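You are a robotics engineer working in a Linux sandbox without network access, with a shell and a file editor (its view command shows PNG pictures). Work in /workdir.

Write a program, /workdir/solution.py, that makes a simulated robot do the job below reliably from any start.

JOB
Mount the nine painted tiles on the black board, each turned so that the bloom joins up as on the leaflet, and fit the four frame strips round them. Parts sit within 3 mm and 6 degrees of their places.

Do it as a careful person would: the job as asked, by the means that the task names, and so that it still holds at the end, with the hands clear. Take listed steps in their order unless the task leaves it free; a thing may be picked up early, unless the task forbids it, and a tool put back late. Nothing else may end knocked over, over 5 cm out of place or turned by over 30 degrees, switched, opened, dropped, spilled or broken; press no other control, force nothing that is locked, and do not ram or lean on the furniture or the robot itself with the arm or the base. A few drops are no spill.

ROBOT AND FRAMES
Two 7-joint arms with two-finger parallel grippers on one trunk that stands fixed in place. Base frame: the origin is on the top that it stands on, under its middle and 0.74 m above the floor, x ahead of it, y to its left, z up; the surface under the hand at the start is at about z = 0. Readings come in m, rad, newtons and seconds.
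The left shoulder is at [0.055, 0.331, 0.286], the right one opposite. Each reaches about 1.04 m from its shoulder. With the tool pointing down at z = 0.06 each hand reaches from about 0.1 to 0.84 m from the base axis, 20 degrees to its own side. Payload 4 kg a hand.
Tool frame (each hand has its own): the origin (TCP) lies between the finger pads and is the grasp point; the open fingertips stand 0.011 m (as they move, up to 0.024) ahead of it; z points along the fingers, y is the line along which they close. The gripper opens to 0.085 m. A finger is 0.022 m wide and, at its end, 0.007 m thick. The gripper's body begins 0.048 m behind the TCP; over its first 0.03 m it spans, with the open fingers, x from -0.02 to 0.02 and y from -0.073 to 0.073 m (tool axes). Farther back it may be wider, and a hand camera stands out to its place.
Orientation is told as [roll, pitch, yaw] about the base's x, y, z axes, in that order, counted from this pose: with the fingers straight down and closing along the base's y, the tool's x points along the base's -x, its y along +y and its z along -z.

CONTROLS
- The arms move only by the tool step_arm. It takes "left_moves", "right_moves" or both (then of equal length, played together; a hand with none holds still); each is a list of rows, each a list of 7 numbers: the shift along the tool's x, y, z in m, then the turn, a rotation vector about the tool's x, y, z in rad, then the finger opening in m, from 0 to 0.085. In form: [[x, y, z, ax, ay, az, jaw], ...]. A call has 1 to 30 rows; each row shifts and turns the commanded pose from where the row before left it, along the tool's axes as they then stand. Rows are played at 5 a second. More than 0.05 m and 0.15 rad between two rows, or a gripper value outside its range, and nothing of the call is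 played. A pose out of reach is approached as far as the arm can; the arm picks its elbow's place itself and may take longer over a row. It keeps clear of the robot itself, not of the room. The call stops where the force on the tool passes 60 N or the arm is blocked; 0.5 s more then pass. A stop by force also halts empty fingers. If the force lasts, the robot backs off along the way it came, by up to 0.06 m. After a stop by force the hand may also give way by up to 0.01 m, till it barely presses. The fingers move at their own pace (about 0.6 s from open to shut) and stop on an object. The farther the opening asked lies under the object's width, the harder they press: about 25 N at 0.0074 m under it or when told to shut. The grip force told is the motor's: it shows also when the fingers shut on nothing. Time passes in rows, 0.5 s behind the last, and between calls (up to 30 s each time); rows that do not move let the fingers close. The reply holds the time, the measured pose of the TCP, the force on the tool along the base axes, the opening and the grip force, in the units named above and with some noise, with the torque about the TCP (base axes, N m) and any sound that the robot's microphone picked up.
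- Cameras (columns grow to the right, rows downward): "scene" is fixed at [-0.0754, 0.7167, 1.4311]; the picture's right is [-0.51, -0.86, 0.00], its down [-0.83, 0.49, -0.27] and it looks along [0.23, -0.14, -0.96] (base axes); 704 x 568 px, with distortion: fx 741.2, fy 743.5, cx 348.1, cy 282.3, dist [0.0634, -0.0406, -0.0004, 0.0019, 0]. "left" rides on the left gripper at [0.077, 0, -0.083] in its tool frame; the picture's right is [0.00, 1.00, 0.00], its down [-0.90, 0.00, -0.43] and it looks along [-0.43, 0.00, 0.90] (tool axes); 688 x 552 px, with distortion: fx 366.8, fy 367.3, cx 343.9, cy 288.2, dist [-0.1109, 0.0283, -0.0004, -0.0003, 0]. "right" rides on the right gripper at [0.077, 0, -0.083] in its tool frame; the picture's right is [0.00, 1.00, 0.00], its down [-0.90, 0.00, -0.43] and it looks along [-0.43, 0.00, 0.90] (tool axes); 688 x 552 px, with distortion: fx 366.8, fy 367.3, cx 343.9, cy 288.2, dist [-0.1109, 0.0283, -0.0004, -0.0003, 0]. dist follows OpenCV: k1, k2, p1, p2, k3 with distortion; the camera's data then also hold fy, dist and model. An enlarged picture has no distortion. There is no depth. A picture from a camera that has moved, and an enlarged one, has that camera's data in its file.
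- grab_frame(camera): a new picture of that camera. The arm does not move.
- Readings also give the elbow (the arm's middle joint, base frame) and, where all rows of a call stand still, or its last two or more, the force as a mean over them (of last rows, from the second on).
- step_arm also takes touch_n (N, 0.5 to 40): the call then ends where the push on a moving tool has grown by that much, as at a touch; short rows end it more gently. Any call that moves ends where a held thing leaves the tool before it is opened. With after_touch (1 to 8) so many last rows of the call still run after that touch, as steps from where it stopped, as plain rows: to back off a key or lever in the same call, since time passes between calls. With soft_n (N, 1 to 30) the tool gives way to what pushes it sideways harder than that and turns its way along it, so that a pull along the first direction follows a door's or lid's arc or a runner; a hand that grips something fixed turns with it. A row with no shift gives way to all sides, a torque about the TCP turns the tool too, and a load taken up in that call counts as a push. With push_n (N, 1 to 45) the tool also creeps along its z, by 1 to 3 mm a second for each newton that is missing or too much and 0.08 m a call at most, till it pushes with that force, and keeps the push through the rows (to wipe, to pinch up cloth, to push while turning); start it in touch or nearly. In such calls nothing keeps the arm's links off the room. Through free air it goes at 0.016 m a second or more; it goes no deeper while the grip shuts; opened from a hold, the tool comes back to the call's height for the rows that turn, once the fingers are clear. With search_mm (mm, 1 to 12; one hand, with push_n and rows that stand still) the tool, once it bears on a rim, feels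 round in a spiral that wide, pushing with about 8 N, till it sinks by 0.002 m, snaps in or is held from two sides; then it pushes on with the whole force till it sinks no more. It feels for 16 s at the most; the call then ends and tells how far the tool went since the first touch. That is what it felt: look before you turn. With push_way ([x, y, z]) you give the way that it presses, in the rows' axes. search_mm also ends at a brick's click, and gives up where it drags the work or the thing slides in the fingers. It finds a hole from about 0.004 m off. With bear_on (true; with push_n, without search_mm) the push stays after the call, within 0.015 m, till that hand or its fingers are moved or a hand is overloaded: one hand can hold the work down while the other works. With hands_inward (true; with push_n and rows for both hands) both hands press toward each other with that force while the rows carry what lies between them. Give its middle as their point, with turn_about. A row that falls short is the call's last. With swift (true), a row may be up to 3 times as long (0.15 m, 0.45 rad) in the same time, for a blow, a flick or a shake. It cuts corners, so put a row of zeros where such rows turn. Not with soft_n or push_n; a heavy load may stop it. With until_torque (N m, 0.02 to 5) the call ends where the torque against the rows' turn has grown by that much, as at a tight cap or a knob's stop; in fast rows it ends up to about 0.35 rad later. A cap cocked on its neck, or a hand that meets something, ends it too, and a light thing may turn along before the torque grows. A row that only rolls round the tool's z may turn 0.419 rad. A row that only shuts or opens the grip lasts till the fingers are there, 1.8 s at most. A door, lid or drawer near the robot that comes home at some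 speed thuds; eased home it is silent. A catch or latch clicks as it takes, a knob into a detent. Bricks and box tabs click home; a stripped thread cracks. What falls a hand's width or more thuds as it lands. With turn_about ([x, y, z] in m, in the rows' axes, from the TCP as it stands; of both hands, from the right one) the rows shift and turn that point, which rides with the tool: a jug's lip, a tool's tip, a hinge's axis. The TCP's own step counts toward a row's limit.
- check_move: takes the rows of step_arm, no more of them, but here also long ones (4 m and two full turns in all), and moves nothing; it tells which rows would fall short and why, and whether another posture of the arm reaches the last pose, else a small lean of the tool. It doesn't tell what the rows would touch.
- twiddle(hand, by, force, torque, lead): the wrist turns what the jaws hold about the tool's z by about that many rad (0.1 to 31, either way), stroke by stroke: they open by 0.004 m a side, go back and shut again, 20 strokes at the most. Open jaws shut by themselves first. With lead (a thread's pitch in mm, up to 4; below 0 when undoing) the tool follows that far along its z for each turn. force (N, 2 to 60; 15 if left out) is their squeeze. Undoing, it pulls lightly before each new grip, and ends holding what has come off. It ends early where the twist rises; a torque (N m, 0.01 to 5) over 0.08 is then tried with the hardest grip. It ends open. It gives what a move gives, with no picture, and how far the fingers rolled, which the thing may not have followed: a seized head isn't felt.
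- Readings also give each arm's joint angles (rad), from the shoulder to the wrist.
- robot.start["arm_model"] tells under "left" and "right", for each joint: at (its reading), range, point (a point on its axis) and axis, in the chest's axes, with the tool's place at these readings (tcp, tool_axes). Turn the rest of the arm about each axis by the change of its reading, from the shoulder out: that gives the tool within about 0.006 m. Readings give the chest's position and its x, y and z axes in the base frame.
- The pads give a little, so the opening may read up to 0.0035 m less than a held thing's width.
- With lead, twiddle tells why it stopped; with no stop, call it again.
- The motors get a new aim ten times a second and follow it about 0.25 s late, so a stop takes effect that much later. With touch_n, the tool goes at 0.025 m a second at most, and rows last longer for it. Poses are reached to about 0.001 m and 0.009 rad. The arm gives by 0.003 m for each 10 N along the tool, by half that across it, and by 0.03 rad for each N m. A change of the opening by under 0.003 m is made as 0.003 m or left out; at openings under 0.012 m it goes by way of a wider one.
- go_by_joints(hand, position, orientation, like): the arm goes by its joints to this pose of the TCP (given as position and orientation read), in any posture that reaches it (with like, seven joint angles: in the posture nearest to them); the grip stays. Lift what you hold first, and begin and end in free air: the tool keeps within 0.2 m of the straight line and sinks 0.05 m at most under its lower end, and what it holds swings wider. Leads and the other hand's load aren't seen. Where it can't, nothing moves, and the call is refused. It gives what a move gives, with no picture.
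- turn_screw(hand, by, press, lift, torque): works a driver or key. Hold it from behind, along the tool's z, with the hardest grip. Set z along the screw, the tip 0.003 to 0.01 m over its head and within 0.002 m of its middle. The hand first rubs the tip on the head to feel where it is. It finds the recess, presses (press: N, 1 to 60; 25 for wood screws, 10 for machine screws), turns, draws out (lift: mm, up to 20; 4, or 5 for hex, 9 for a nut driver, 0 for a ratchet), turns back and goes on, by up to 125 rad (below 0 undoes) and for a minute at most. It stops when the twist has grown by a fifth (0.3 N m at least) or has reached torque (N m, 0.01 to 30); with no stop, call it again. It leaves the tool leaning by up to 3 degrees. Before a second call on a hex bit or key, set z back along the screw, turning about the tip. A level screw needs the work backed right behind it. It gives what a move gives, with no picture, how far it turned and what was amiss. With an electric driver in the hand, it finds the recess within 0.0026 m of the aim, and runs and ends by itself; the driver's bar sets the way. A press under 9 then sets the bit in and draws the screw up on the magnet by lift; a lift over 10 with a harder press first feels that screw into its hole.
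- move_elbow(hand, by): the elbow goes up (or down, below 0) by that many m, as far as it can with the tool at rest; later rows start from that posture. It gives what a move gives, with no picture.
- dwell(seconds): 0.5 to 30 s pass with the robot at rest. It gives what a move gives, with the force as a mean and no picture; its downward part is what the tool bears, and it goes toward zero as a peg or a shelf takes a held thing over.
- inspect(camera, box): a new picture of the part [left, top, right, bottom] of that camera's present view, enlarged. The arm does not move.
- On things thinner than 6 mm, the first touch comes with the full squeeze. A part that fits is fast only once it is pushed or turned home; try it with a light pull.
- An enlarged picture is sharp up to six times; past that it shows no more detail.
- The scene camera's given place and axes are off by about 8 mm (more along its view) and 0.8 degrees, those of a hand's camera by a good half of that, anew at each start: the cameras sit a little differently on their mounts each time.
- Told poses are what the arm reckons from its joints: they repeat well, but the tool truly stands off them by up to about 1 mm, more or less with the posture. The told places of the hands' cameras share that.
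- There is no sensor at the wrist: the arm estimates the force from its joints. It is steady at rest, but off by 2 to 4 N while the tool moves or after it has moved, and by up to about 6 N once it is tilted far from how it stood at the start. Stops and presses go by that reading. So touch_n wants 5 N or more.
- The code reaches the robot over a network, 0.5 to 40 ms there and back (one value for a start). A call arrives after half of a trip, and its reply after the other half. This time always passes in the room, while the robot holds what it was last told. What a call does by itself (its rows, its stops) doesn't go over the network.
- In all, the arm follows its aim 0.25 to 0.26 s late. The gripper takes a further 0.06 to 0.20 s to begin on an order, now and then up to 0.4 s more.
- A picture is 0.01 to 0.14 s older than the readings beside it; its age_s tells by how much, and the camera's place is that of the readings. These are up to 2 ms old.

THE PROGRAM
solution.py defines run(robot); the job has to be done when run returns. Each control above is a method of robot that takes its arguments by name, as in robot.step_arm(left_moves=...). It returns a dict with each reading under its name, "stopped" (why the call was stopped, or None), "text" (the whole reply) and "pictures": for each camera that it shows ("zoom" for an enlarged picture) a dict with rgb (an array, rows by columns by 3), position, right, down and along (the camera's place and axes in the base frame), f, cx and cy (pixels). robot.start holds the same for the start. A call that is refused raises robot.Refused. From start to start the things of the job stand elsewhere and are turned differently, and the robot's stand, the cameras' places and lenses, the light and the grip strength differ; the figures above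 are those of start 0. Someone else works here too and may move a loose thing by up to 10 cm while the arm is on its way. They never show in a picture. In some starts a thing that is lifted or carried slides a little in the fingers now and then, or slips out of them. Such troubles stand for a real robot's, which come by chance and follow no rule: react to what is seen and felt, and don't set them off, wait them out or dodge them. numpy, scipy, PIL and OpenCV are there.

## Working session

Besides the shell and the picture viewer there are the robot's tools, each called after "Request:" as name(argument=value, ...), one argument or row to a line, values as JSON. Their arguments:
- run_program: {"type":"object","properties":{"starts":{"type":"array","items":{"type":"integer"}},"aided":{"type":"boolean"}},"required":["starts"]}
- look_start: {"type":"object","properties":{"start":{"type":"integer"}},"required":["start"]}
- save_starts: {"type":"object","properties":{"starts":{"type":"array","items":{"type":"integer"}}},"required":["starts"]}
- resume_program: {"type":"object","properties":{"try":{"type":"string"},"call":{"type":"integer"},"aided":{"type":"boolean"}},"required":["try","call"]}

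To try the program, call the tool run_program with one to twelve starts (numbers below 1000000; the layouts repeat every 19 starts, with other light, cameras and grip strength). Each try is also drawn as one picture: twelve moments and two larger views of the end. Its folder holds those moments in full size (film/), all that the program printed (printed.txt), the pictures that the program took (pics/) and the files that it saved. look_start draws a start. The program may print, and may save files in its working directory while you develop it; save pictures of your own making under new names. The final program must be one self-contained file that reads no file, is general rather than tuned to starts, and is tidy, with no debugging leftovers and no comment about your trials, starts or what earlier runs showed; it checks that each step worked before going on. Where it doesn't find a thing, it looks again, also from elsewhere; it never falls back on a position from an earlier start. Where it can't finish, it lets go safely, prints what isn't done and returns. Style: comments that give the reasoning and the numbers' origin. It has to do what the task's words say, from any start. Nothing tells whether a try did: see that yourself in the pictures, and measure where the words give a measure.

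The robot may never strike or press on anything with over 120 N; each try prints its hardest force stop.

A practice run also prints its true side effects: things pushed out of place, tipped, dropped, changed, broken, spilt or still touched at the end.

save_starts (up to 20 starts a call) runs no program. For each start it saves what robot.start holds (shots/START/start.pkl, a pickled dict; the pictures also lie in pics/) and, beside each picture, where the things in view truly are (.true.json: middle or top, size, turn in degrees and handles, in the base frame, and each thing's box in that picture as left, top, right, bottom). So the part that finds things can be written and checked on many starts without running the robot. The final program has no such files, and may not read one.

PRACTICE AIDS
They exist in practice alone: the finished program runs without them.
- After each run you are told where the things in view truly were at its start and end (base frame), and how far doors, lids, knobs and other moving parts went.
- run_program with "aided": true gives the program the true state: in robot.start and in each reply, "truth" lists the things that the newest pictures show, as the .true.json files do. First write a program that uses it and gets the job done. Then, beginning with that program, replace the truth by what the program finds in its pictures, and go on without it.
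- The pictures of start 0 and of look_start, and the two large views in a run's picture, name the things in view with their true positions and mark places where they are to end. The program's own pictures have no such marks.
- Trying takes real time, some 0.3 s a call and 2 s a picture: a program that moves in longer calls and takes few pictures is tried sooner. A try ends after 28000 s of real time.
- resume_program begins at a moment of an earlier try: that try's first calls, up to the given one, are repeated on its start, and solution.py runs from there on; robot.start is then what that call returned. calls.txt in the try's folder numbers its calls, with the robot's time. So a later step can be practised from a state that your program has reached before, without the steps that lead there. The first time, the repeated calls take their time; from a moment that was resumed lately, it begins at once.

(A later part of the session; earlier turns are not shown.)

Request:
run_program(
  starts=[7],
  aided=true,
)

```text
start 7: the program ran to its end; ended at 16 s after 22 calls; force stops 0; side effects: none; picture: runs/003_start7/film.png
truly, at the start (base frame, m): black mounting board middle [0.362, -0.074, 0.018], turned -84.0 degrees; blue bloom tile middle [0.375, 0.403, 0.01], turned 108.0 degrees; purple bloom tile middle [0.572, 0.36, 0.01], turned 144.0 degrees; pink bloom tile middle [0.348, 0.26, 0.01], turned -35.0 degrees; teal bloom tile middle [0.547, 0.231, 0.01], turned 6.0 degrees; white bloom tile middle [0.089, 0.232, 0.01], turned -145.0 degrees; red bloom tile middle [0.439, 0.13, 0.01], turned 167.0 degrees; green bloom tile middle [0.281, 0.366, 0.01], turned 133.0 degrees; yellow bloom tile middle [0.364, 0.124, 0.01], turned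 -89.0 degrees; orange bloom tile middle [0.158, 0.09, 0.01], turned 0.0 degrees; oak frame strip middle [0.358, -0.235, 0.011], turned 0.0 degrees; oak frame strip middle [0.328, -0.29, 0.011], turned 0.0 degrees; oak frame strip middle [0.358, -0.339, 0.011], turned -1.0 degrees; oak frame strip middle [0.225, -0.418, 0.011], turned -179.0 degrees; leaflet middle [0.663, -0.066, 0.133], turned -90.0 degrees; painted clock face middle [0.358, -0.585, 0.048], turned -90.0 degrees
truly, at the end (base frame, m): black mounting board middle [0.362, -0.074, 0.018], turned -84.0 degrees; blue bloom tile middle [0.375, 0.403, 0.01], turned 108.0 degrees; purple bloom tile middle [0.572, 0.36, 0.01], turned 144.0 degrees; pink bloom tile middle [0.348, 0.26, 0.01], turned -35.0 degrees; teal bloom tile middle [0.547, 0.231, 0.01], turned 6.0 degrees; white bloom tile middle [0.089, 0.232, 0.01], turned -145.0 degrees; red bloom tile middle [0.439, 0.13, 0.01], turned 167.0 degrees; green bloom tile middle [0.281, 0.366, 0.01], turned 133.0 degrees; yellow bloom tile middle [0.364, 0.124, 0.01], turned -89.0 degrees; orange bloom tile middle [0.158, 0.09, 0.01], turned 0.0 degrees; oak frame strip middle [0.358, -0.235, 0.011], turned 0.0 degrees; oak frame strip middle [0.328, -0.29, 0.011], turned 0.0 degrees; oak frame strip middle [0.358, -0.339, 0.011], turned -1.0 degrees; oak frame strip middle [0.225, -0.418, 0.011], turned -179.0 degrees; painted clock face middle [0.358, -0.585, 0.048], turned -90.0 degrees; face rest middle [0.358, -0.585, 0.023], turned -90.0 degrees
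179.0, 'tilt': 0, 'foot_top_z': [0.0, 0.022]}, {'name': 'leaflet', 'centre': [0.663, -0.066, 0.133], 'size': [0.42, 0.193, 0.265], 'yaw': -90.0, 'tilt': 0, 'foot_top_z': [0.0, 0.265]}, {'name': 'painted clock face', 'centre': [0.358, -0.585, 0.048], 'size': [0.18, 0.18, 0.006], 'yaw': -90.0, 'tilt': 0, 'foot_top_z': [0.045, 0.051]}]} {'zoom': {'position': array([ 0.4064, -0.252 ,  0.3899]), 'right': array([ 1.7e-03,  1.0e+00, -2.0e-04]), 'down': array([ 0.9018, -0.0014,  0.432 ]), 'along': array([ 4.320e-01, -9.000e-04, -9.018e-01]), 'f': 597.7, 'cx': 58.3, 'cy': 57.8, 'age_s': 0.055, 'rgb': (548, 688, 3)}}
pic 0.4725062847137451
go [ 0.45 -0.1   0.16] [0.4495, -0.1, 0.1601] [-0.002, -0.199, -0.002] None [] 0.4971764087677002 1.9
time_s: 1.9
left_position: [0.4152, 0.1985, 0.2984]
left_orientation: [0.0, -0.002, 0.0]
left_contact_force: [0.0, 0.1, -0.1]
left_torque: [0.0, -0.01, 0.0]
left_opening: 0.0853
left_grip_force: 0.0
left_joint angles: [-0.18, 0.246, -0.67, 1.663, 0.159, 1.286, 2.621]
left_elbow: [0.156, 0.354, 0.6948]
right_position: [0.4495, -0.1, 0.1601]
right_orientation: [-0.002, -0.199, -0.002]
right_contact_force: [-0.6, 1.3, 1.6]
right_torque: [-0.09, -0.08, -0.13]
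right_opening: 0.0853
right_grip_force: 0.1
right_joint angles: [-0.077, 0.649, -1.047, 1.866, 0.89, 0.974, 1.765]
right_elbow: [0.309, -0.3579, 0.624]
right joints allow a turn about the tool's z of: [6.283, -1.571]
chest position: [0.0, -0.0001, 0.2858]
chest axes: [[1.0, 0.0, 0.0], [0.0, 1.0, 0.0], [0.0, 0.0, 1.0]]
pic 0.6106908321380615
go [ 0.4   -0.074  0.16 ] [0.4004, -0.0738, 0.1598] [-0.002, 0.434, 0.007] None [] 0.4977877140045166 3.5
pic 0.6252114772796631
pic 0.5448398590087891
go [ 0.4  -0.29  0.14] [0.3985, -0.2902, 0.1393] [0.01, 0.445, -0.002] None [] 0.4812495708465576 5.3
pic 0.7409939765930176
go [ 0.4 -0.4  0.3] [0.4, -0.3993, 0.3008] [-0.006, -0.003, 0.002] None [] 0.5090460777282715 6.9
go [0.43 0.13 0.13] [0.4299, 0.1298, 0.1301] [0.003, 0.201, 0.002] None [] 0.46077632904052734 8.4
pic 0.6183032989501953
pic 0.49598193168640137
go [0.36 0.33 0.13] [0.3603, 0.3303, 0.1296] [-0.003, 0.201, 0.002] None [] 0.48217272758483887 10.2
pic 0.5531599521636963
pic 0.4664616584777832
go [0.55 0.3  0.13] [0.5498, 0.3004, 0.1304] [0.0, 0.199, -0.005] None [] 0.6106281280517578 12.6
pic 0.7398838996887207
pic 0.4249141216278076
go [0.23 0.08 0.13] [0.2311, 0.0786, 0.1283] [0.002, 0.199, 0.004] None [] 0.835965633392334 15.9
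pic 0.5664775371551514
pic 0.45230984687805176
```

```bash
cd /workdir; ls -R runs/003_start7 | head -70; head -c 1500 runs/003_start7/printed.txt | tail -c 100; grep -a CHECK runs/003_start7/printed.txt | head -c 1000; cat runs/003_start7/calls.txt | cut -c1-200 | head
```

```text
runs/003_start7:
calls.txt
film
film.png
log.pkl
pics
printed.txt
solution.py

runs/003_start7/film:
00_0s.png
01_0s.png
02_5s.png
03_5s.png
04_5s.png
05_5s.png
06_13s.png
07_13s.png
08_13s.png
09_13s.png
10_16s.png
11_16s.png

runs/003_start7/pics:
000_left.json
000_left.png
000_right.json
000_right.png
000_scene.json
000_scene.png
001_zoom.json
001_zoom.png
002_zoom.json
002_zoom.png
004_right.json
004_right.png
006_right.json
006_right.png
007_zoom.json
007_zoom.png
010_right.json
010_right.png
013_left.json
013_left.png
014_zoom.json
014_zoom.png
016_left.json
016_left.png
017_zoom.json
017_zoom.png
020_left.json
020_left.png
021_zoom.json
021_zoom.png
023_left.json
023_left.png
024_zoom.json
024_zoom.png
 'tilt': 0, 'foot_top_z': [0.0, 0.02]}, {'name': 'oak frame strip', 'centre': [0.358, -0.235, 0.011]1 0.1 s inspect
2 0.1 s inspect
3 1.9 s step_arm
4 1.9 s grab_frame
5 3.5 s step_arm
6 3.5 s grab_frame
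7 3.5 s inspect
8 5.3 s step_arm
9 5.3 s grab_frame
10 6.9 s step_arm
```

View /workdir/runs/003_start7/pics/001_zoom.png

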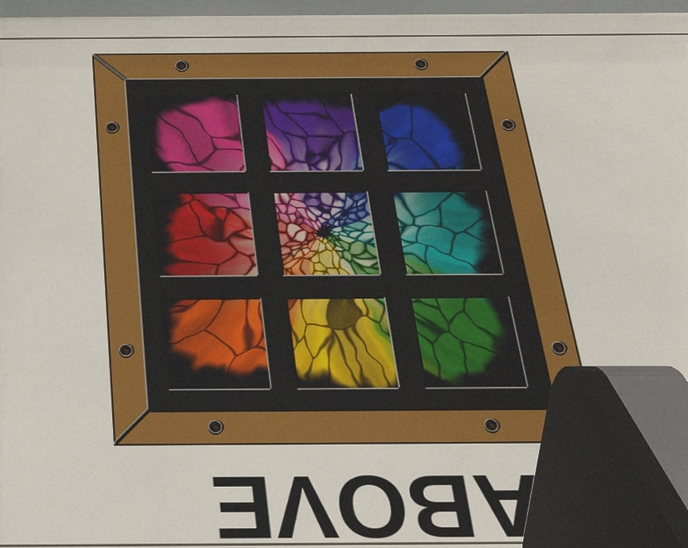

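View /workdir/runs/003_start7/pics/002_zoom.png

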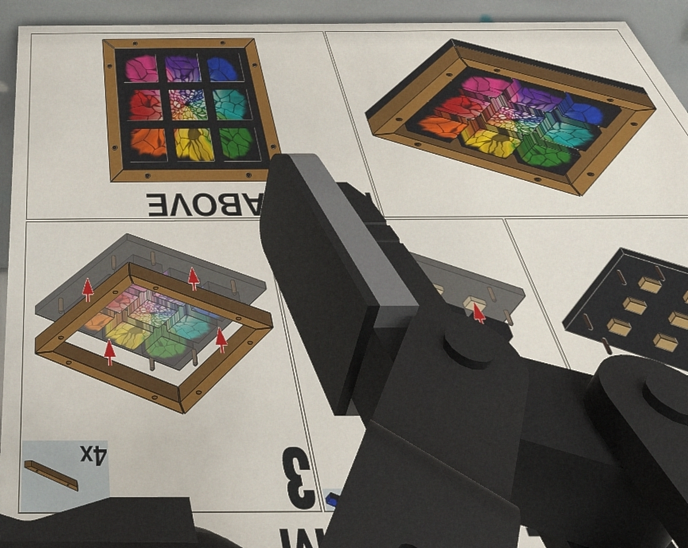

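View /workdir/runs/003_start7/pics/004_right.png

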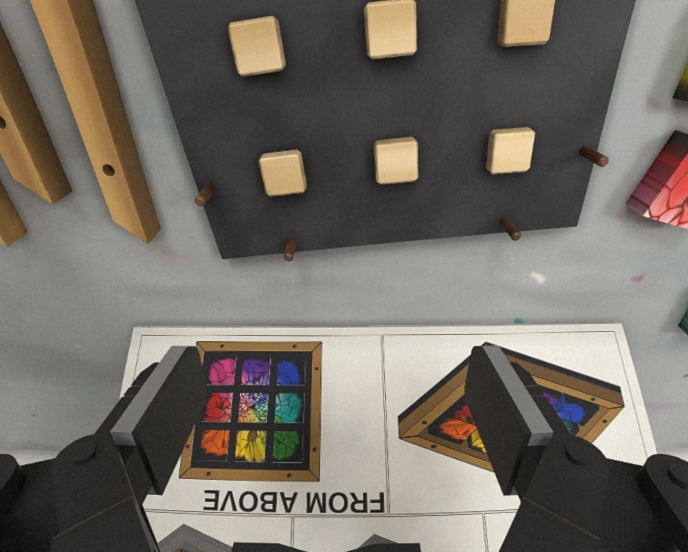

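View /workdir/runs/003_start7/pics/007_zoom.png

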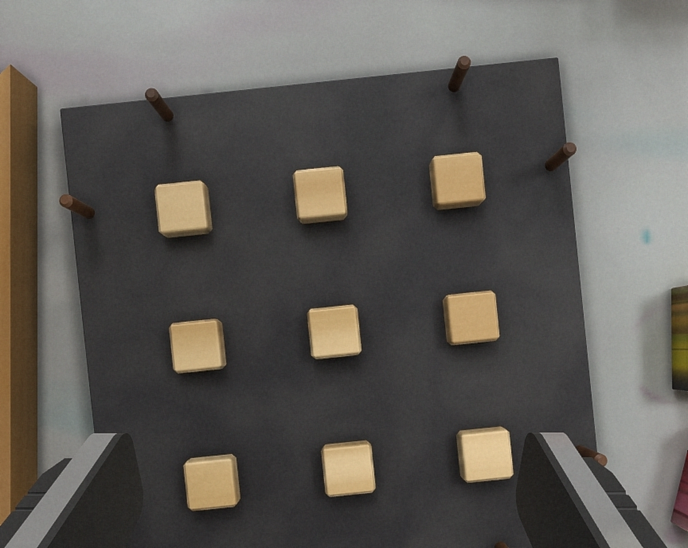

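View /workdir/runs/003_start7/pics/010_right.png

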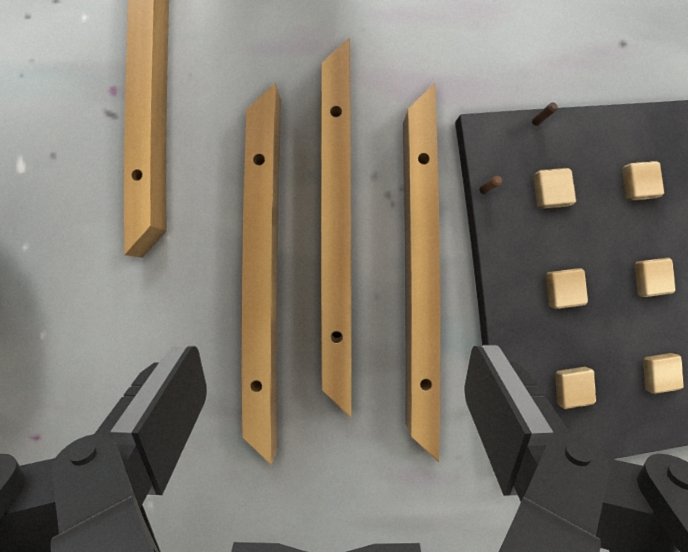

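View /workdir/runs/003_start7/pics/016_left.png

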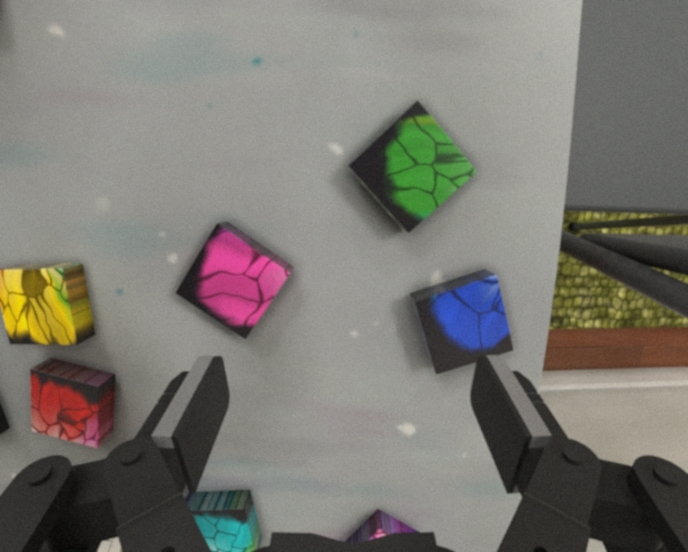

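View /workdir/runs/003_start7/pics/014_zoom.png

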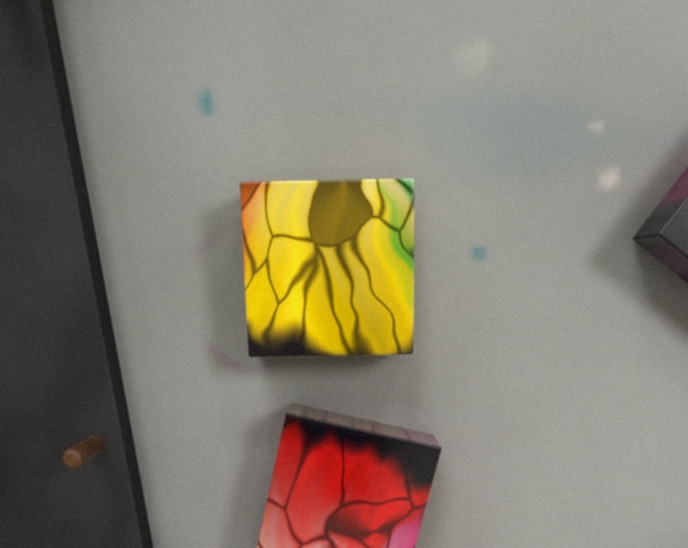

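```bash
cd /workdir; cut -c1-700 runs/003_start7/printed.txt | head -12; python3 -c "
import pickle
L=pickle.load(open('runs/003_start7/log.pkl','rb'))
for r in L[:3]: print(r.keys(), r['text'][:600])
"; cat runs/003_start7/pics/004_right.json runs/003_start7/pics/007_zoom.json
```

```text
[{'name': 'black mounting board', 'centre': [0.362, -0.074, 0.018], 'size': [0.244, 0.244, 0.035], 'yaw': -84.0, 'tilt': 0, 'foot_top_z': [0.0, 0.035]}, {'name': 'blue bloom tile', 'centre': [0.375, 0.403, 0.01], 'size': [0.052, 0.052, 0.02], 'yaw': 108.0, 'tilt': 0, 'foot_top_z': [0.0, 0.02]}, {'name': 'purple bloom tile', 'centre': [0.572, 0.36, 0.01], 'size': [0.052, 0.052, 0.02], 'yaw': 144.0, 'tilt': 0, 'foot_top_z': [0.0, 0.02]}, {'name': 'pink bloom tile', 'centre': [0.348, 0.26, 0.01], 'size': [0.052, 0.052, 0.02], 'yaw': -35.0, 'tilt': 0, 'foot_top_z': [0.0, 0.02]}, {'name': 'teal bloom tile', 'centre': [0.547, 0.231, 0.01], 'size': [0.052, 0.052, 0.02], 'yaw': 6.0, 'tilt': 0, 'foot
{'stopped': None, 'text': '4.45 times; it has an f, cx and cy of its own', '4.45 times; it has an f, cx and cy of its own': '', 'truth': [{'name': 'black mounting board', 'centre': [0.362, -0.074, 0.018], 'size': [0.244, 0.244, 0.035], 'yaw': -84.0, 'tilt': 0, 'foot_top_z': [0.0, 0.035]}, {'name': 'blue bloom tile', 'centre': [0.375, 0.403, 0.01], 'size': [0.052, 0.052, 0.02], 'yaw': 108.0, 'tilt': 0, 'foot_top_z': [0.0, 0.02]}, {'name': 'purple bloom tile', 'centre': [0.572, 0.36, 0.01], 'size': [0.052, 0.052, 0.02], 'yaw': 144.0, 'tilt': 0, 'foot_top_z': [0.0, 0.02]}, {'name': 'pink bloom tile', 'centre': [0.348, 0.26, 0.01], 'size': [0.052, 0.052, 0.02], 'yaw': -35.0, 'tilt': 0, 'foot_top
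pic 0.6805281639099121
{'stopped': None, 'text': '1.63 times; it has an f, cx and cy of its own', '1.63 times; it has an f, cx and cy of its own': '', 'truth': [{'name': 'black mounting board', 'centre': [0.362, -0.074, 0.018], 'size': [0.244, 0.244, 0.035], 'yaw': -84.0, 'tilt': 0, 'foot_top_z': [0.0, 0.035]}, {'name': 'blue bloom tile', 'centre': [0.375, 0.403, 0.01], 'size': [0.052, 0.052, 0.02], 'yaw': 108.0, 'tilt': 0, 'foot_top_z': [0.0, 0.02]}, {'name': 'purple bloom tile', 'centre': [0.572, 0.36, 0.01], 'size': [0.052, 0.052, 0.02], 'yaw': 144.0, 'tilt': 0, 'foot_top_z': [0.0, 0.02]}, {'name': 'pink bloom tile', 'centre': [0.348, 0.26, 0.01], 'size': [0.052, 0.052, 0.02], 'yaw': -35.0, 'tilt': 0, 'foot_top
pic 0.4725062847137451
go [ 0.45 -0.1   0.16] [0.4495, -0.1, 0.1601] [-0.002, -0.199, -0.002] None [] 0.4971764087677002 1.9
time_s: 1.9
left_position: [0.4152, 0.1985, 0.2984]
left_orientation: [0.0, -0.002, 0.0]
left_contact_force: [0.0, 0.1, -0.1]
left_torque: [0.0, -0.01, 0.0]
left_opening: 0.0853
dict_keys(['stopped', 'text', '4.45 times; it has an f, cx and cy of its own', 'truth', 'pictures']) 4.45 times; it has an f, cx and cy of its own
dict_keys(['stopped', 'text', '1.63 times; it has an f, cx and cy of its own', 'truth', 'pictures']) 1.63 times; it has an f, cx and cy of its own
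dict_keys(['stopped', 'text', 'taken', 'truth', 'pictures']) taken
{"position": [0.359, -0.0998, 0.2263], "right": [0.0012, 1.0, -0.0008], "down": [0.7995, -0.0004, 0.6007], "along": [0.6007, -0.0014, -0.7995], "f": 366.8, "cx": 343.9, "cy": 288.2, "fy": 367.3, "dist": [-0.1109, 0.0283, -0.0004, -0.0003, 0], "model": "radial", "age_s": 0.042}{"position": [0.3675, -0.0738, 0.2676], "right": [-0.0059, 1.0, 0.001], "down": [1.0, 0.0059, 0.0077], "along": [0.0077, 0.0011, -1.0], "f": 518.3, "cx": 341.7, "cy": 349.7, "age_s": 0.036}
```

View /workdir/runs/003_start7/film.png

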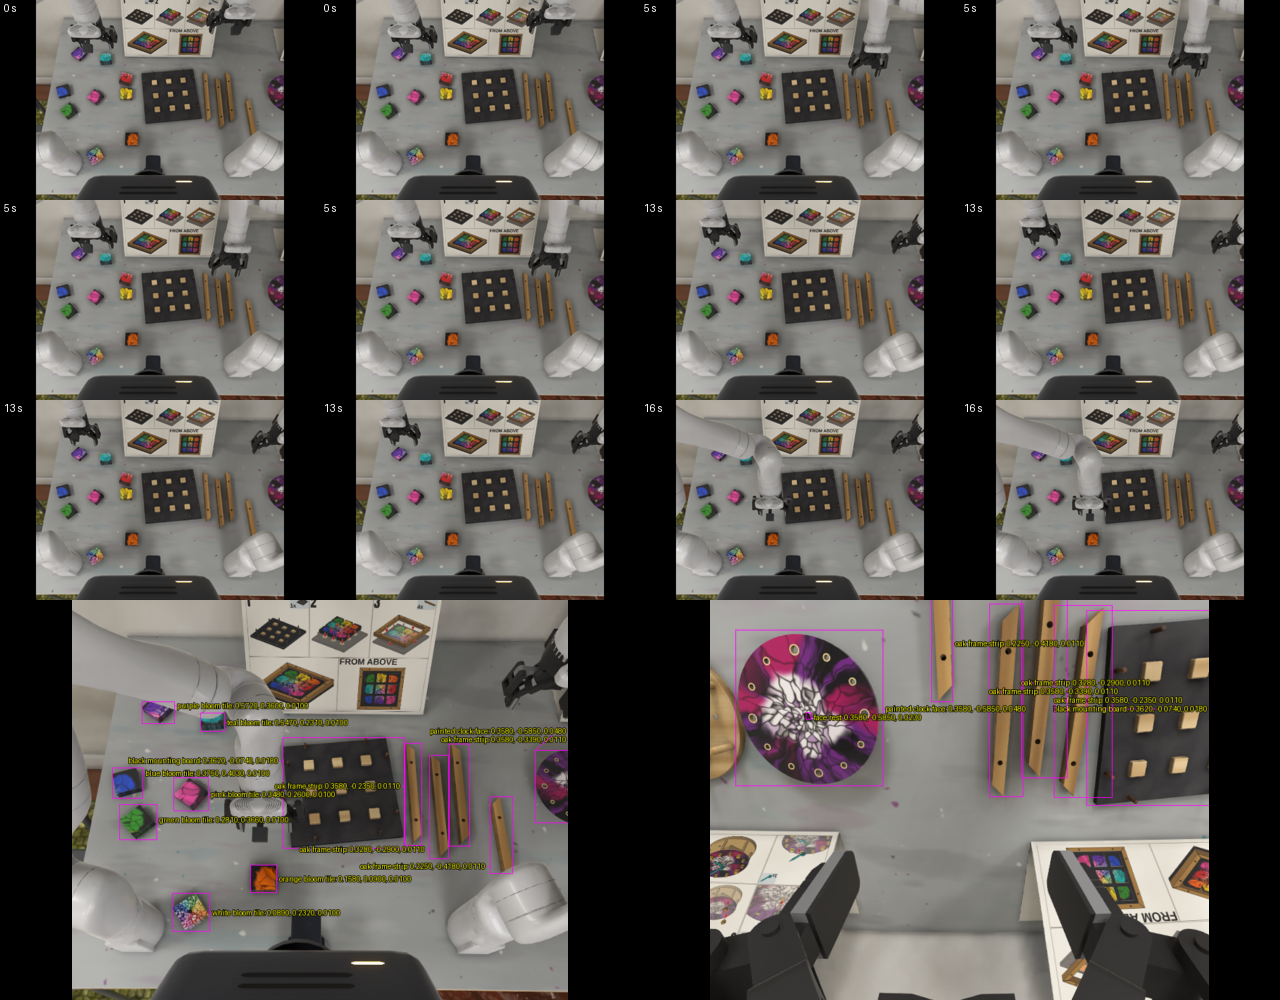

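```bash
cd /workdir; cat > xlib.py <<'E'
import numpy as np, pickle, time
from scipy.spatial.transform import Rotation as Rot
R0=np.diag([-1.,1,-1])
def pose(r,h): return np.array(r[h+'_position']), Rot.from_euler('xyz',r[h+'_orientation']).as_matrix()@R0
def ori(yaw=0,pitch=0,roll=0): return Rot.from_euler('xyz',[roll,pitch,yaw]).as_matrix()@R0
def mkrows(p0,Ra,p,R,jaw,n=None):
    rv=Rot.from_matrix(Ra.T@R).as_rotvec()
    if n is None: n=int(max(1,np.ceil(np.linalg.norm(np.array(p)-p0)/0.04),np.ceil(np.linalg.norm(rv)/0.14)))
    rows=[];Rc=Ra
    for i in range(n):
        rows.append([*(Rc.T@(np.array(p)-p0)/n),*(rv/n),jaw]); Rc=Rc@Rot.from_rotvec(rv/n).as_matrix()
    return [[float(v) for v in r] for r in rows]
class X:
    def __init__(s,robot):
        s.robot=robot; s.r=robot.start; s.log=[]; s.jaw={'left':.085,'right':.085}
        s.cmd={h:pose(s.r,h) for h in ('left','right')}
    def go(s,h,p,R=None,jaw=None,settle=2,n=None,fromcmd=False,**kw):
        p0,Ra=s.cmd[h] if fromcmd else pose(s.r,h)
        if R is None: R=s.cmd[h][1]
        if jaw is not None: s.jaw[h]=jaw
        rows=mkrows(p0,Ra,p,R,s.jaw[h],n)+[[0,0,0,0,0,0,s.jaw[h]]]*settle
        s.r=s.robot.step_arm(**{h+'_moves':rows},**kw)
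        s.cmd[h]=(np.array(p),R)
        q,Q=pose(s.r,h)
        print('go',h,np.round(p,4),'err',np.round((q-p)*1e3,1),np.round(Rot.from_matrix(Q@R.T).as_rotvec()*1e3,1),s.r['stopped'],s.r[h+'_contact_force'],s.r[h+'_opening'],s.r[h+'_grip_force'],s.r[h+'_joint angles'],s.r['time_s'])
        return s.r
    def pic(s,h,box=None,tag=''):
        r=s.robot.grab_frame(camera=h) if box is None else s.robot.inspect(camera=h,box=box)
        p=list(r['pictures'].values())[0]
        s.log.append(dict(tag=tag,hand=h,pic=p,read={k:v for k,v in s.r.items() if k not in('pictures',)},truth=r.get('truth')))
    def save(s): pickle.dump(s.log,open('log.pkl','wb'))
E
cat xlib.py - > solution.py <<'E'
def run(robot):
    x=X(robot)
    B=np.array([0.362,-0.074,0.01])
    def look(h,at,d,yaw,pitch,roll=0):
        R=ori(yaw,pitch,roll)
        cam=np.array(at)-R@np.array([-0.43,0,0.90])*d+R@np.array([-0.9,0,-0.43])*d*0.25
        return cam-R@np.array([0.077,0,-0.083]),R
    x.go('left',[0.35,0.35,0.3],ori())
    for d,yaw,pitch,roll in [(0.33,0,0.3,0),(0.33,0,-0.3,0),(0.33,1.2,0,0),(0.3,-1.2,0,0),(0.28,0,0.3,0.5),(0.3,0,-0.55,0)]:
        p,R=look('right',B,d,yaw,pitch,roll)
        x.go('right',p,R); x.go('right',p,R,fromcmd=True,n=1); x.go('right',p,R,n=1)
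        x.pic('right',tag='board'); x.pic('right',[150,40,540,350],tag='board')
    for at,d,yaw,pitch in [((0.34,-0.29,0.02),0.25,0,0.4),((0.34,-0.29,0.02),0.25,1.3,0.0)]:
        p,R=look('right',at,d,yaw,pitch); x.go('right',p,R); x.pic('right',tag='strips'); x.pic('right',[150,40,540,350],tag='strips');x.pic('right',[290,90,400,180],tag='strips')
    x.go('right',[0.35,-0.3,0.25],ori())
    # check_move probes
    p0,Ra=pose(x.r,'left')
    for p,R in [((0.089,0.232,0.02),ori(0.61)),((0.3,0.3,0.02),ori(3.0)),((0.3,0.3,0.02),ori(-3.0)),((0.089,0.232,0.02),ori(-0.96,0.7)),((0.089,0.232,0.02),ori(-0.96,0.5)),((0.089,0.232,0.02),ori(-0.96+np.pi,-0.5))]:
        pp=np.array(p)-R[:,2]*0.08
        rows=mkrows(p0,Ra,pp,R,0.085,1)+mkrows(pp,R,p,R,0.085,4)
        t=time.time(); print(robot.check_move(left_moves=rows),time.time()-t)
    # pick pink
    R=ori(np.radians(-35))
    x.go('left',[0.348,0.26,0.1],R); x.pic('left',tag='pre')
    x.go('left',[0.348,0.26,0.024],R,jaw=0.075); x.pic('left',tag='at')
    x.go('left',[0.348,0.26,0.024],R,jaw=0.04,fromcmd=True,n=1); print(x.r['text']); x.pic('left',tag='closed')
    x.go('left',[0.348,0.26,0.2],R); x.pic('left',tag='held');x.pic('left',[150,200,540,510],tag='held')
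    x.go('left',[0.35,0.12,0.3],ori(0,0,-1.2))
    x.go('right',[0.35,-0.12,0.22],ori(np.pi/2*0,0,1.4))
    x.pic('right',tag='under');x.pic('right',[240,200,450,370],tag='under')
    x.go('left',[0.35,0.12,0.2],ori(0,0,0))
    x.pic('right',tag='hand')
    x.go('left',[0.35,0.12,0.2],ori(np.pi/2,0,0))
    x.pic('right',tag='hand')
    x.save()
E
```

```text
(no output)
```

Request:
run_program(
  starts=[7],
)

```text
start 7: the program ran to its end; ended at 64 s after 63 calls; force stops 0; side effects: none; picture: runs/004_start7/film.png
truly, at the start (base frame, m): black mounting board middle [0.362, -0.074, 0.018], turned -84.0 degrees; blue bloom tile middle [0.375, 0.403, 0.01], turned 108.0 degrees; purple bloom tile middle [0.572, 0.36, 0.01], turned 144.0 degrees; pink bloom tile middle [0.348, 0.26, 0.01], turned -35.0 degrees; teal bloom tile middle [0.547, 0.231, 0.01], turned 6.0 degrees; white bloom tile middle [0.089, 0.232, 0.01], turned -145.0 degrees; red bloom tile middle [0.439, 0.13, 0.01], turned 167.0 degrees; green bloom tile middle [0.281, 0.366, 0.01], turned 133.0 degrees; yellow bloom tile middle [0.364, 0.124, 0.01], turned -89.0 degrees; orange bloom tile middle [0.158, 0.09, 0.01], turned 0.0 degrees; oak frame strip middle [0.358, -0.235, 0.011], turned 0.0 degrees; oak frame strip middle [0.328, -0.29, 0.011], turned 0.0 degrees; oak frame strip middle [0.358, -0.339, 0.011], turned -1.0 degrees; oak frame strip middle [0.225, -0.418, 0.011], turned -179.0 degrees; leaflet middle [0.663, -0.066, 0.133], turned -90.0 degrees; painted clock face middle [0.358, -0.585, 0.048], turned -90.0 degrees
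truly, at the end (base frame, m): black mounting board middle [0.362, -0.074, 0.018], turned -84.0 degrees; blue bloom tile middle [0.375, 0.403, 0.01], turned 108.0 degrees; purple bloom tile middle [0.572, 0.36, 0.01], turned 144.0 degrees; pink bloom tile middle [0.341, 0.253, 0.01], turned -35.0 degrees; teal bloom tile middle [0.547, 0.231, 0.01], turned 6.0 degrees; white bloom tile middle [0.089, 0.232, 0.01], turned -145.0 degrees; red bloom tile middle [0.439, 0.13, 0.01], turned 167.0 degrees; green bloom tile middle [0.281, 0.366, 0.01], turned 133.0 degrees; yellow bloom tile middle [0.364, 0.124, 0.01], turned -89.0 degrees; orange bloom tile middle [0.158, 0.09, 0.01], turned 0.0 degrees; oak frame strip middle [0.358, -0.235, 0.011], turned 0.0 degrees; oak frame strip middle [0.328, -0.29, 0.011], turned 0.0 degrees; oak frame strip middle [0.358, -0.339, 0.011], turned -1.0 degrees; oak frame strip middle [0.225, -0.418, 0.011], turned -179.0 degrees; leaflet middle [0.663, -0.066, 0.133], turned -90.0 degrees
s in reach', 'every row is in reach': '', 'pictures': {}} 0.0680687427520752
{'stopped': None, 'text': 'every row is in reach', 'every row is in reach': '', 'pictures': {}} 0.07191061973571777
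{'stopped': None, 'text': 'every row is in reach', 'every row is in reach': '', 'pictures': {}} 0.07277488708496094
go left [0.348 0.26  0.1  ] err [-0.6 -0.4  0.7] [2.8 0.5 2.9] None [1.4, -0.7, -0.3] 0.0853 0.0 [-0.562, 0.63, -1.126, 2.255, 0.852, 0.789, 2.594] 45.8
go left [0.348 0.26  0.024] err [-0.3 -1.3  0.7] [-11.    5.3  -3.1] None [-1.3, -1.8, 5.9] 0.0777 2.6 [-0.37, 0.771, -0.846, 2.325, 1.18, 0.586, 2.332] 47.8
go left [0.348 0.26  0.024] err [0.6 0.4 1.6] [-2.8 -0.5 -3.1] None [2.2, 0.2, 6.3] 0.0435 4.9 [-0.365, 0.764, -0.843, 2.327, 1.187, 0.59, 2.323] 50.3
time_s: 50.3
left_position: [0.3486, 0.2604, 0.0256]
left_orientation: [-0.002, -0.002, -0.614]
left_contact_force: [2.2, 0.2, 6.3]
left_mean force: [1.11, -0.22, 6.02]
left_torque: [0.11, -0.17, 0.06]
left_opening: 0.0435
left_grip_force: 4.9
left_joint angles: [-0.365, 0.764, -0.843, 2.327, 1.187, 0.59, 2.323]
left_elbow: [0.3259, 0.4401, 0.593]
right_position: [0.3497, -0.3, 0.25]
right_orientation: [0.0, 0.002, 0.0]
right_contact_force: [-0.1, 0.1, -0.4]
right_mean force: [0.0, 0.04, -0.37]
right_torque: [-0.06, 0.02, -0.18]
right_opening: 0.0853
right_grip_force: 0.1
right_joint angles: [-1.009, 0.724, -1.826, 1.997, 0.705, 1.414, 2.114]
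right_elbow: [0.195, -0.569, 0.6049]
left joints allow a turn about the tool's z of: [0.873, -6.283]
chest position: [0.0, -0.0001, 0.2858]
chest axes: [[1.0, 0.0, 0.0001], [0.0, 1.0, 0.0001], [-0.0001, -0.0001, 1.0]]
go left [0.348 0.26  0.2  ] err [   0.2    0.6 -105.4] [-2.8 -0.5 -5.1] stopped in row 3 (left hand): the held thing left the tool; the commanded pose is now the measured one [0.4, -0.1, -1.7] 0.04 0.4 [-0.552, 0.635, -1.098, 2.264, 0.869, 0.761, 2.597] 51.2
go left [0.35 0.12 0.3 ] err [ 0.1  0.2 -0.3] [ 1. -5.  4.] None [-0.7, -2.4, -3.1] 0.04 0.1 [-1.134, 1.23, -1.74, 2.244, 0.262, 0.515, 2.618] 54.2
go right [ 0.35 -0.12  0.22] err [-1.  -0.1  0.3] [-4.  3.  2.] None [-2.3, 2.3, 2.8] 0.0853 0.1 [-1.114, 1.806, -1.679, 2.307, 0.883, 0.576, 2.347] 57.4
go left [0.35 0.12 0.2 ] err [-0.2 -0.2  0.3] [ 0.  7. -5.] None [1.0, -1.4, 0.3] 0.04 0.0 [-0.178, 0.475, -1.108, 1.918, 0.483, 1.056, 2.011] 60.2
go left [0.35 0.12 0.2 ] err [-0.3 -0.1  0.4] [-3.  -2.  -1.8] None [0.0, -0.9, -1.9] 0.04 0.2 [0.087, 0.321, -0.681, 1.934, 0.243, 0.967, 0.689] 63.6
```

```bash
cd /workdir; head -36 runs/004_start7/printed.txt | cut -c1-600; cat > mont.py <<'E'
import sys,cv2,numpy as np,pickle
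def montage(ims,cols=2,scale=1.0):
    ims=[cv2.resize(i,None,fx=scale,fy=scale,interpolation=cv2.INTER_AREA) if scale!=1 else i for i in ims]
    H=max(i.shape[0] for i in ims);W=max(i.shape[1] for i in ims)
    rows=(len(ims)+cols-1)//cols
    out=np.zeros((rows*H,cols*W,3),np.uint8)
    for k,im in enumerate(ims): out[(k//cols)*H:(k//cols)*H+im.shape[0],(k%cols)*W:(k%cols)*W+im.shape[1]]=im
    return out
def save(name,im): cv2.imwrite('/workdir/v/'+name+'.png',np.ascontiguousarray(im[...,::-1]) if im.ndim==3 else im)
if __name__=='__main__':
    L=pickle.load(open(sys.argv[1]+'/log.pkl','rb'))
    idx=eval(sys.argv[2]); cols=int(sys.argv[3]); sc=float(sys.argv[4])
    ims=[]
    for i in idx:
        im=L[i]['pic']['rgb'].copy(); cv2.putText(im,f"{i} {L[i]['tag']}",(5,25),0,.8,(255,255,0),2); ims.append(im)
    save('m',montage(ims,cols,sc))
E
python3 mont.py runs/004_start7 "range(18,27)" 3 0.66
```

```text
go left [0.35 0.35 0.3 ] err [-0.3 -0.1 -0.5] [0. 0. 0.] None [0.9, -3.6, -0.4] 0.0853 0.0 [-1.51, 0.138, -1.552, 1.88, 0.143, 1.262, 3.058] 3.6
go right [ 0.4447 -0.074   0.2456] err [-0.2 -0.4 -0.4] [1.9 2.  1.4] None [-0.2, 0.5, -0.3] 0.0853 0.0 [-0.014, 0.862, -1.131, 1.232, 0.504, 1.642, 2.131] 5.5
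go right [ 0.4447 -0.074   0.2456] err [-0.1 -0.6 -0.1] [1.9 2.  1.4] None [-0.2, 0.4, -0.3] 0.0853 0.0 [-0.016, 0.862, -1.133, 1.232, 0.504, 1.642, 2.131] 6.7
go right [ 0.4447 -0.074   0.2456] err [ 0.   0.6 -0.2] [1.9 2.  1.4] None [0.2, 0.6, -0.1] 0.0853 0.0 [-0.012, 0.862, -1.131, 1.23, 0.504, 1.642, 2.129] 7.8
go right [ 0.2972 -0.074   0.2511] err [ 0.4 -0.2 -0.6] [-0. -2. -5.] None [0.6, 2.7, 0.3] 0.0853 0.1 [-0.054, 0.239, -1.29, 2.021, 0.609, 1.031, 1.607] 9.8
go right [ 0.2972 -0.074   0.2511] err [ 0.4 -0.2 -1. ] [-0. -2. -3.] None [0.3, 2.5, 0.4] 0.0853 0.0 [-0.052, 0.241, -1.288, 2.019, 0.609, 1.031, 1.607] 11.0
go right [ 0.2972 -0.074   0.2511] err [-0.4  0.9  0.6] [-0. -2. -3.] None [-0.1, 1.6, -0.1] 0.0853 0.2 [-0.051, 0.239, -1.29, 2.016, 0.606, 1.037, 1.607] 12.1
go right [ 0.3654 -0.0653  0.2595] err [-0.2 -0.  -0.7] [-6.5  2.5  1. ] None [-0.2, 0.6, -1.3] 0.0853 0.1 [-0.12, 0.754, -1.515, 1.662, 0.756, 1.473, 2.871] 14.9
go right [ 0.3654 -0.0653  0.2595] err [-0.2 -0.1 -0.5] [-6.5  2.5  1. ] None [-0.1, 0.6, -1.3] 0.0853 0.1 [-0.12, 0.754, -1.515, 1.662, 0.756, 1.473, 2.871] 16.1
go right [ 0.3654 -0.0653  0.2595] err [-0.3 -0.3  0.5] [ 1.  -5.7  1. ] None [0.3, 1.3, -0.6] 0.0853 0.1 [-0.131, 0.749, -1.524, 1.672, 0.759, 1.463, 2.868] 17.2
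go right [ 0.3676 -0.0884  0.2292] err [0.5 0.6 0.3] [ 4.5 -0.4  4. ] None [-0.4, 0.0, 0.5] 0.0853 0.1 [0.026, 0.41, -0.876, 1.773, 0.346, 1.119, 0.932] 21.8
go right [ 0.3676 -0.0884  0.2292] err [0.6 0.5 0.1] [ 4.5 -0.4  4. ] None [-0.3, 0.1, 0.5] 0.0853 0.2 [0.026, 0.41, -0.876, 1.773, 0.346, 1.119, 0.932] 22.9
go right [ 0.3676 -0.0884  0.2292] err [ 0.7 -0.6  0.1] [ 4.5 -0.4 -4. ] None [0.0, 0.5, 0.8] 0.0853 0.1 [0.023, 0.408, -0.874, 1.775, 0.344, 1.117, 0.927] 24.1
go right [ 0.4324 -0.1695  0.1711] err [-1.  -0.  -0.2] [-5.7  2.  -3.2] None [-1.2, 0.4, -0.2] 0.0853 0.0 [-0.674, 1.005, -1.328, 1.737, 0.438, 1.105, 2.374] 26.9
go right [ 0.4324 -0.1695  0.1711] err [-0.9 -0.  -0.1] [-7.6  2.  -4.6] None [-1.2, 0.6, -0.3] 0.0853 0.1 [-0.674, 1.005, -1.328, 1.737, 0.438, 1.105, 2.374] 28.0
go right [ 0.4324 -0.1695  0.1711] err [0.7 0.2 0.3] [1.9 2.  4.4] None [-1.6, 0.2, -0.5] 0.0853 0.0 [-0.674, 1.014, -1.332, 1.728, 0.438, 1.112, 2.386] 29.2
go right [ 0.2606 -0.074   0.205 ] err [-0.4  0.  -0.2] [ 0. -4.  0.] None [-0.4, 1.5, 1.6] 0.0853 0.1 [0.553, 0.246, -1.011, 2.274, 0.967, 0.995, 0.934] 32.2
go right [ 0.2606 -0.074   0.205 ] err [-0.4 -0.1 -0.1] [ 0. -4.  0.] None [-0.3, 1.4, 1.6] 0.0853 0.0 [0.552, 0.246, -1.011, 2.274, 0.967, 0.995, 0.934] 33.3
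go right [ 0.2606 -0.074   0.205 ] err [-0.3  0.  -0. ] [0. 6. 0.] None [-0.5, 1.7, 1.4] 0.0853 0.1 [0.539, 0.243, -1.012, 2.271, 0.956, 0.988, 0.953] 34.5
go right [ 0.4295 -0.29    0.1655] err [0.  0.1 0.4] [ 0. -4.  0.] None [-0.5, -0.3, -1.2] 0.0853 0.0 [-0.532, 0.923, -1.171, 1.574, 0.606, 1.543, 2.4] 37.4
go right [ 0.3469 -0.2652  0.1889] err [ 0.2 -0.1  0.5] [0. 0. 2.] None [0.5, 0.9, -0.1] 0.0853 0.0 [-0.714, 1.059, -1.906, 2.121, 0.969, 1.56, 2.953] 40.4
go right [ 0.35 -0.3   0.25] err [-0.3  0.   0. ] [0. 2. 0.] None [0.3, -0.1, -0.4] 0.0853 0.1 [-1.011, 0.724, -1.826, 1.997, 0.705, 1.414, 2.114] 43.5
{'stopped': None, 'text': 'left hand would fall short: row 1, 2, 3, 4, 5 (row 1: joint 4 at its end (1 is at the shoulder); short by 0.125 m and 0.209 rad; no clear posture reaches the last pose from here; it does with the tool turned by [0.436, 0.297, 0.0] rad about the base axes)', 'left hand would fall short': 'row 1, 2, 3, 4, 5 (row 1: joint 4 at its end (1 is at the shoulder); short by 0.125 m and 0.209 rad; no clear posture reaches the last pose from here; it does with the tool turned by [0.436, 0.297, 0.0] rad about the base axes)', 'pictures': {}} 0.3579237461090088
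{'stopped': None, 'text': 'every row is in reach', 'every row is in reach': '', 'pictures': {}} 0.07143688201904297
{'stopped': None, 'text': 'left hand would fall short: row 1, 2, 3, 4, 5 (row 1: joint 6, 7 at its end (1 is at the shoulder); short by 0.09 m and 1.292 rad; another posture of the arm reaches the last pose)', 'left hand would fall short': 'row 1, 2, 3, 4, 5 (row 1: joint 6, 7 at its end (1 is at the shoulder); short by 0.09 m and 1.292 rad; another posture of the arm reaches the last pose)', 'pictures': {}} 1.637718915939331
{'stopped': None, 'text': 'every row is in reach', 'every row is in reach': '', 'pictures': {}} 0.0680687427520752
{'stopped': None, 'text': 'every row is in reach', 'every row is in reach': '', 'pictures': {}} 0.07191061973571777
{'stopped': None, 'text': 'every row is in reach', 'every row is in reach': '', 'pictures': {}} 0.07277488708496094
go left [0.348 0.26  0.1  ] err [-0.6 -0.4  0.7] [2.8 0.5 2.9] None [1.4, -0.7, -0.3] 0.0853 0.0 [-0.562, 0.63, -1.126, 2.255, 0.852, 0.789, 2.594] 45.8
go left [0.348 0.26  0.024] err [-0.3 -1.3  0.7] [-11.    5.3  -3.1] None [-1.3, -1.8, 5.9] 0.0777 2.6 [-0.37, 0.771, -0.846, 2.325, 1.18, 0.586, 2.332] 47.8
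go left [0.348 0.26  0.024] err [0.6 0.4 1.6] [-2.8 -0.5 -3.1] None [2.2, 0.2, 6.3] 0.0435 4.9 [-0.365, 0.764, -0.843, 2.327, 1.187, 0.59, 2.323] 50.3
time_s: 50.3
left_position: [0.3486, 0.2604, 0.0256]
left_orientation: [-0.002, -0.002, -0.614]
left_contact_force: [2.2, 0.2, 6.3]
left_mean force: [1.11, -0.22, 6.02]
```

View /workdir/v/m.png

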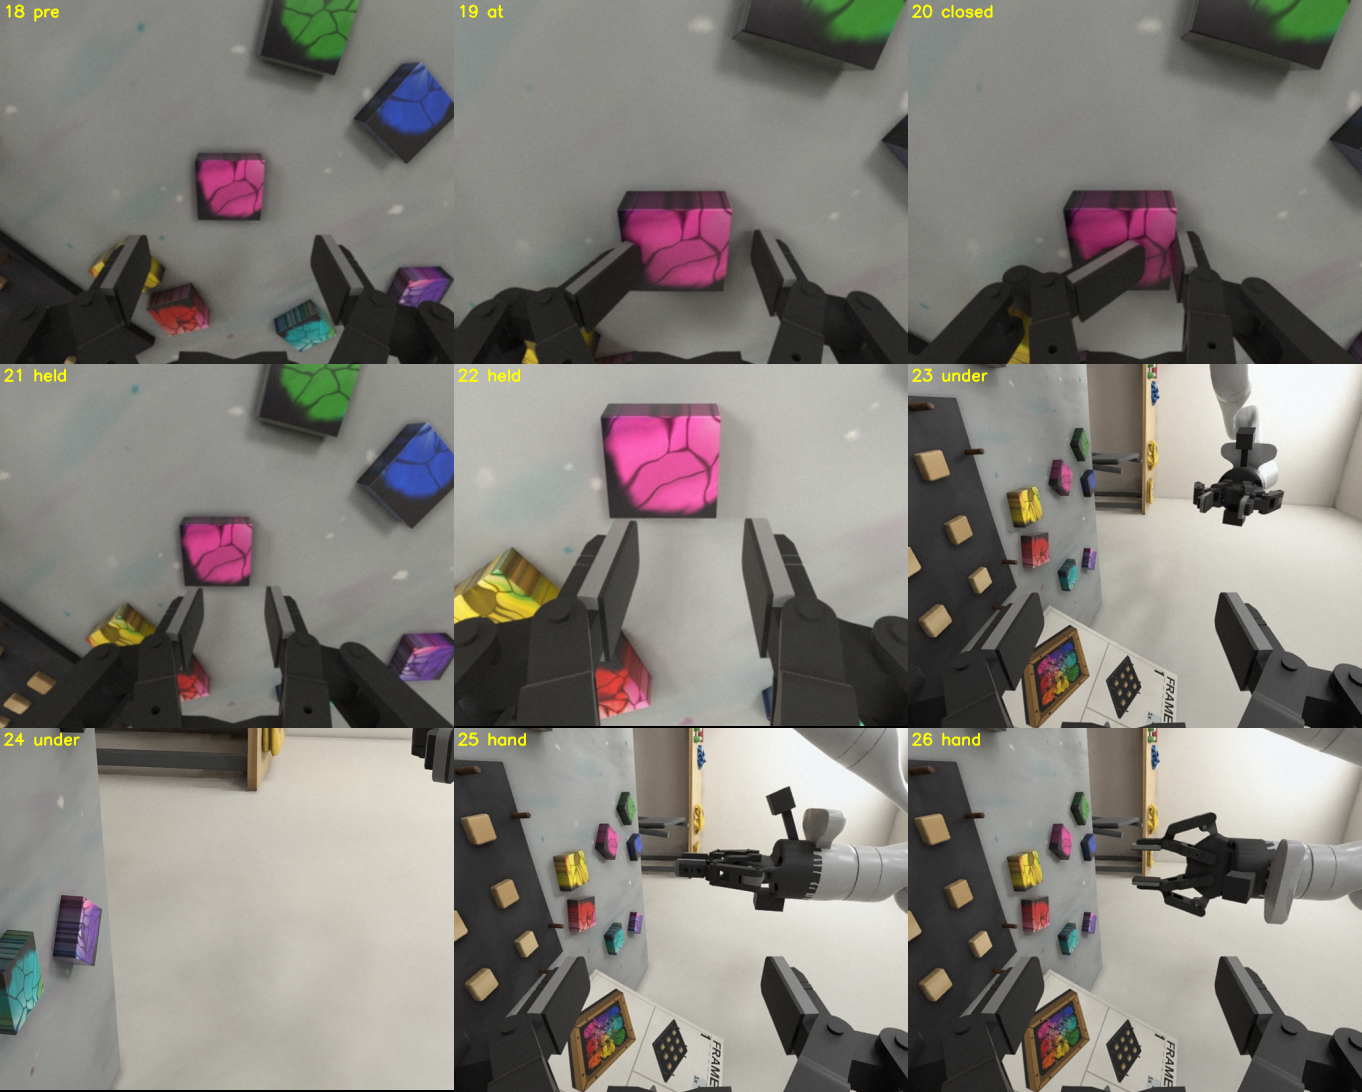

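```bash
cd /workdir; python3 mont.py runs/004_start7 "[18,19,25,26]" 2 1
```

```text
(no output)
```

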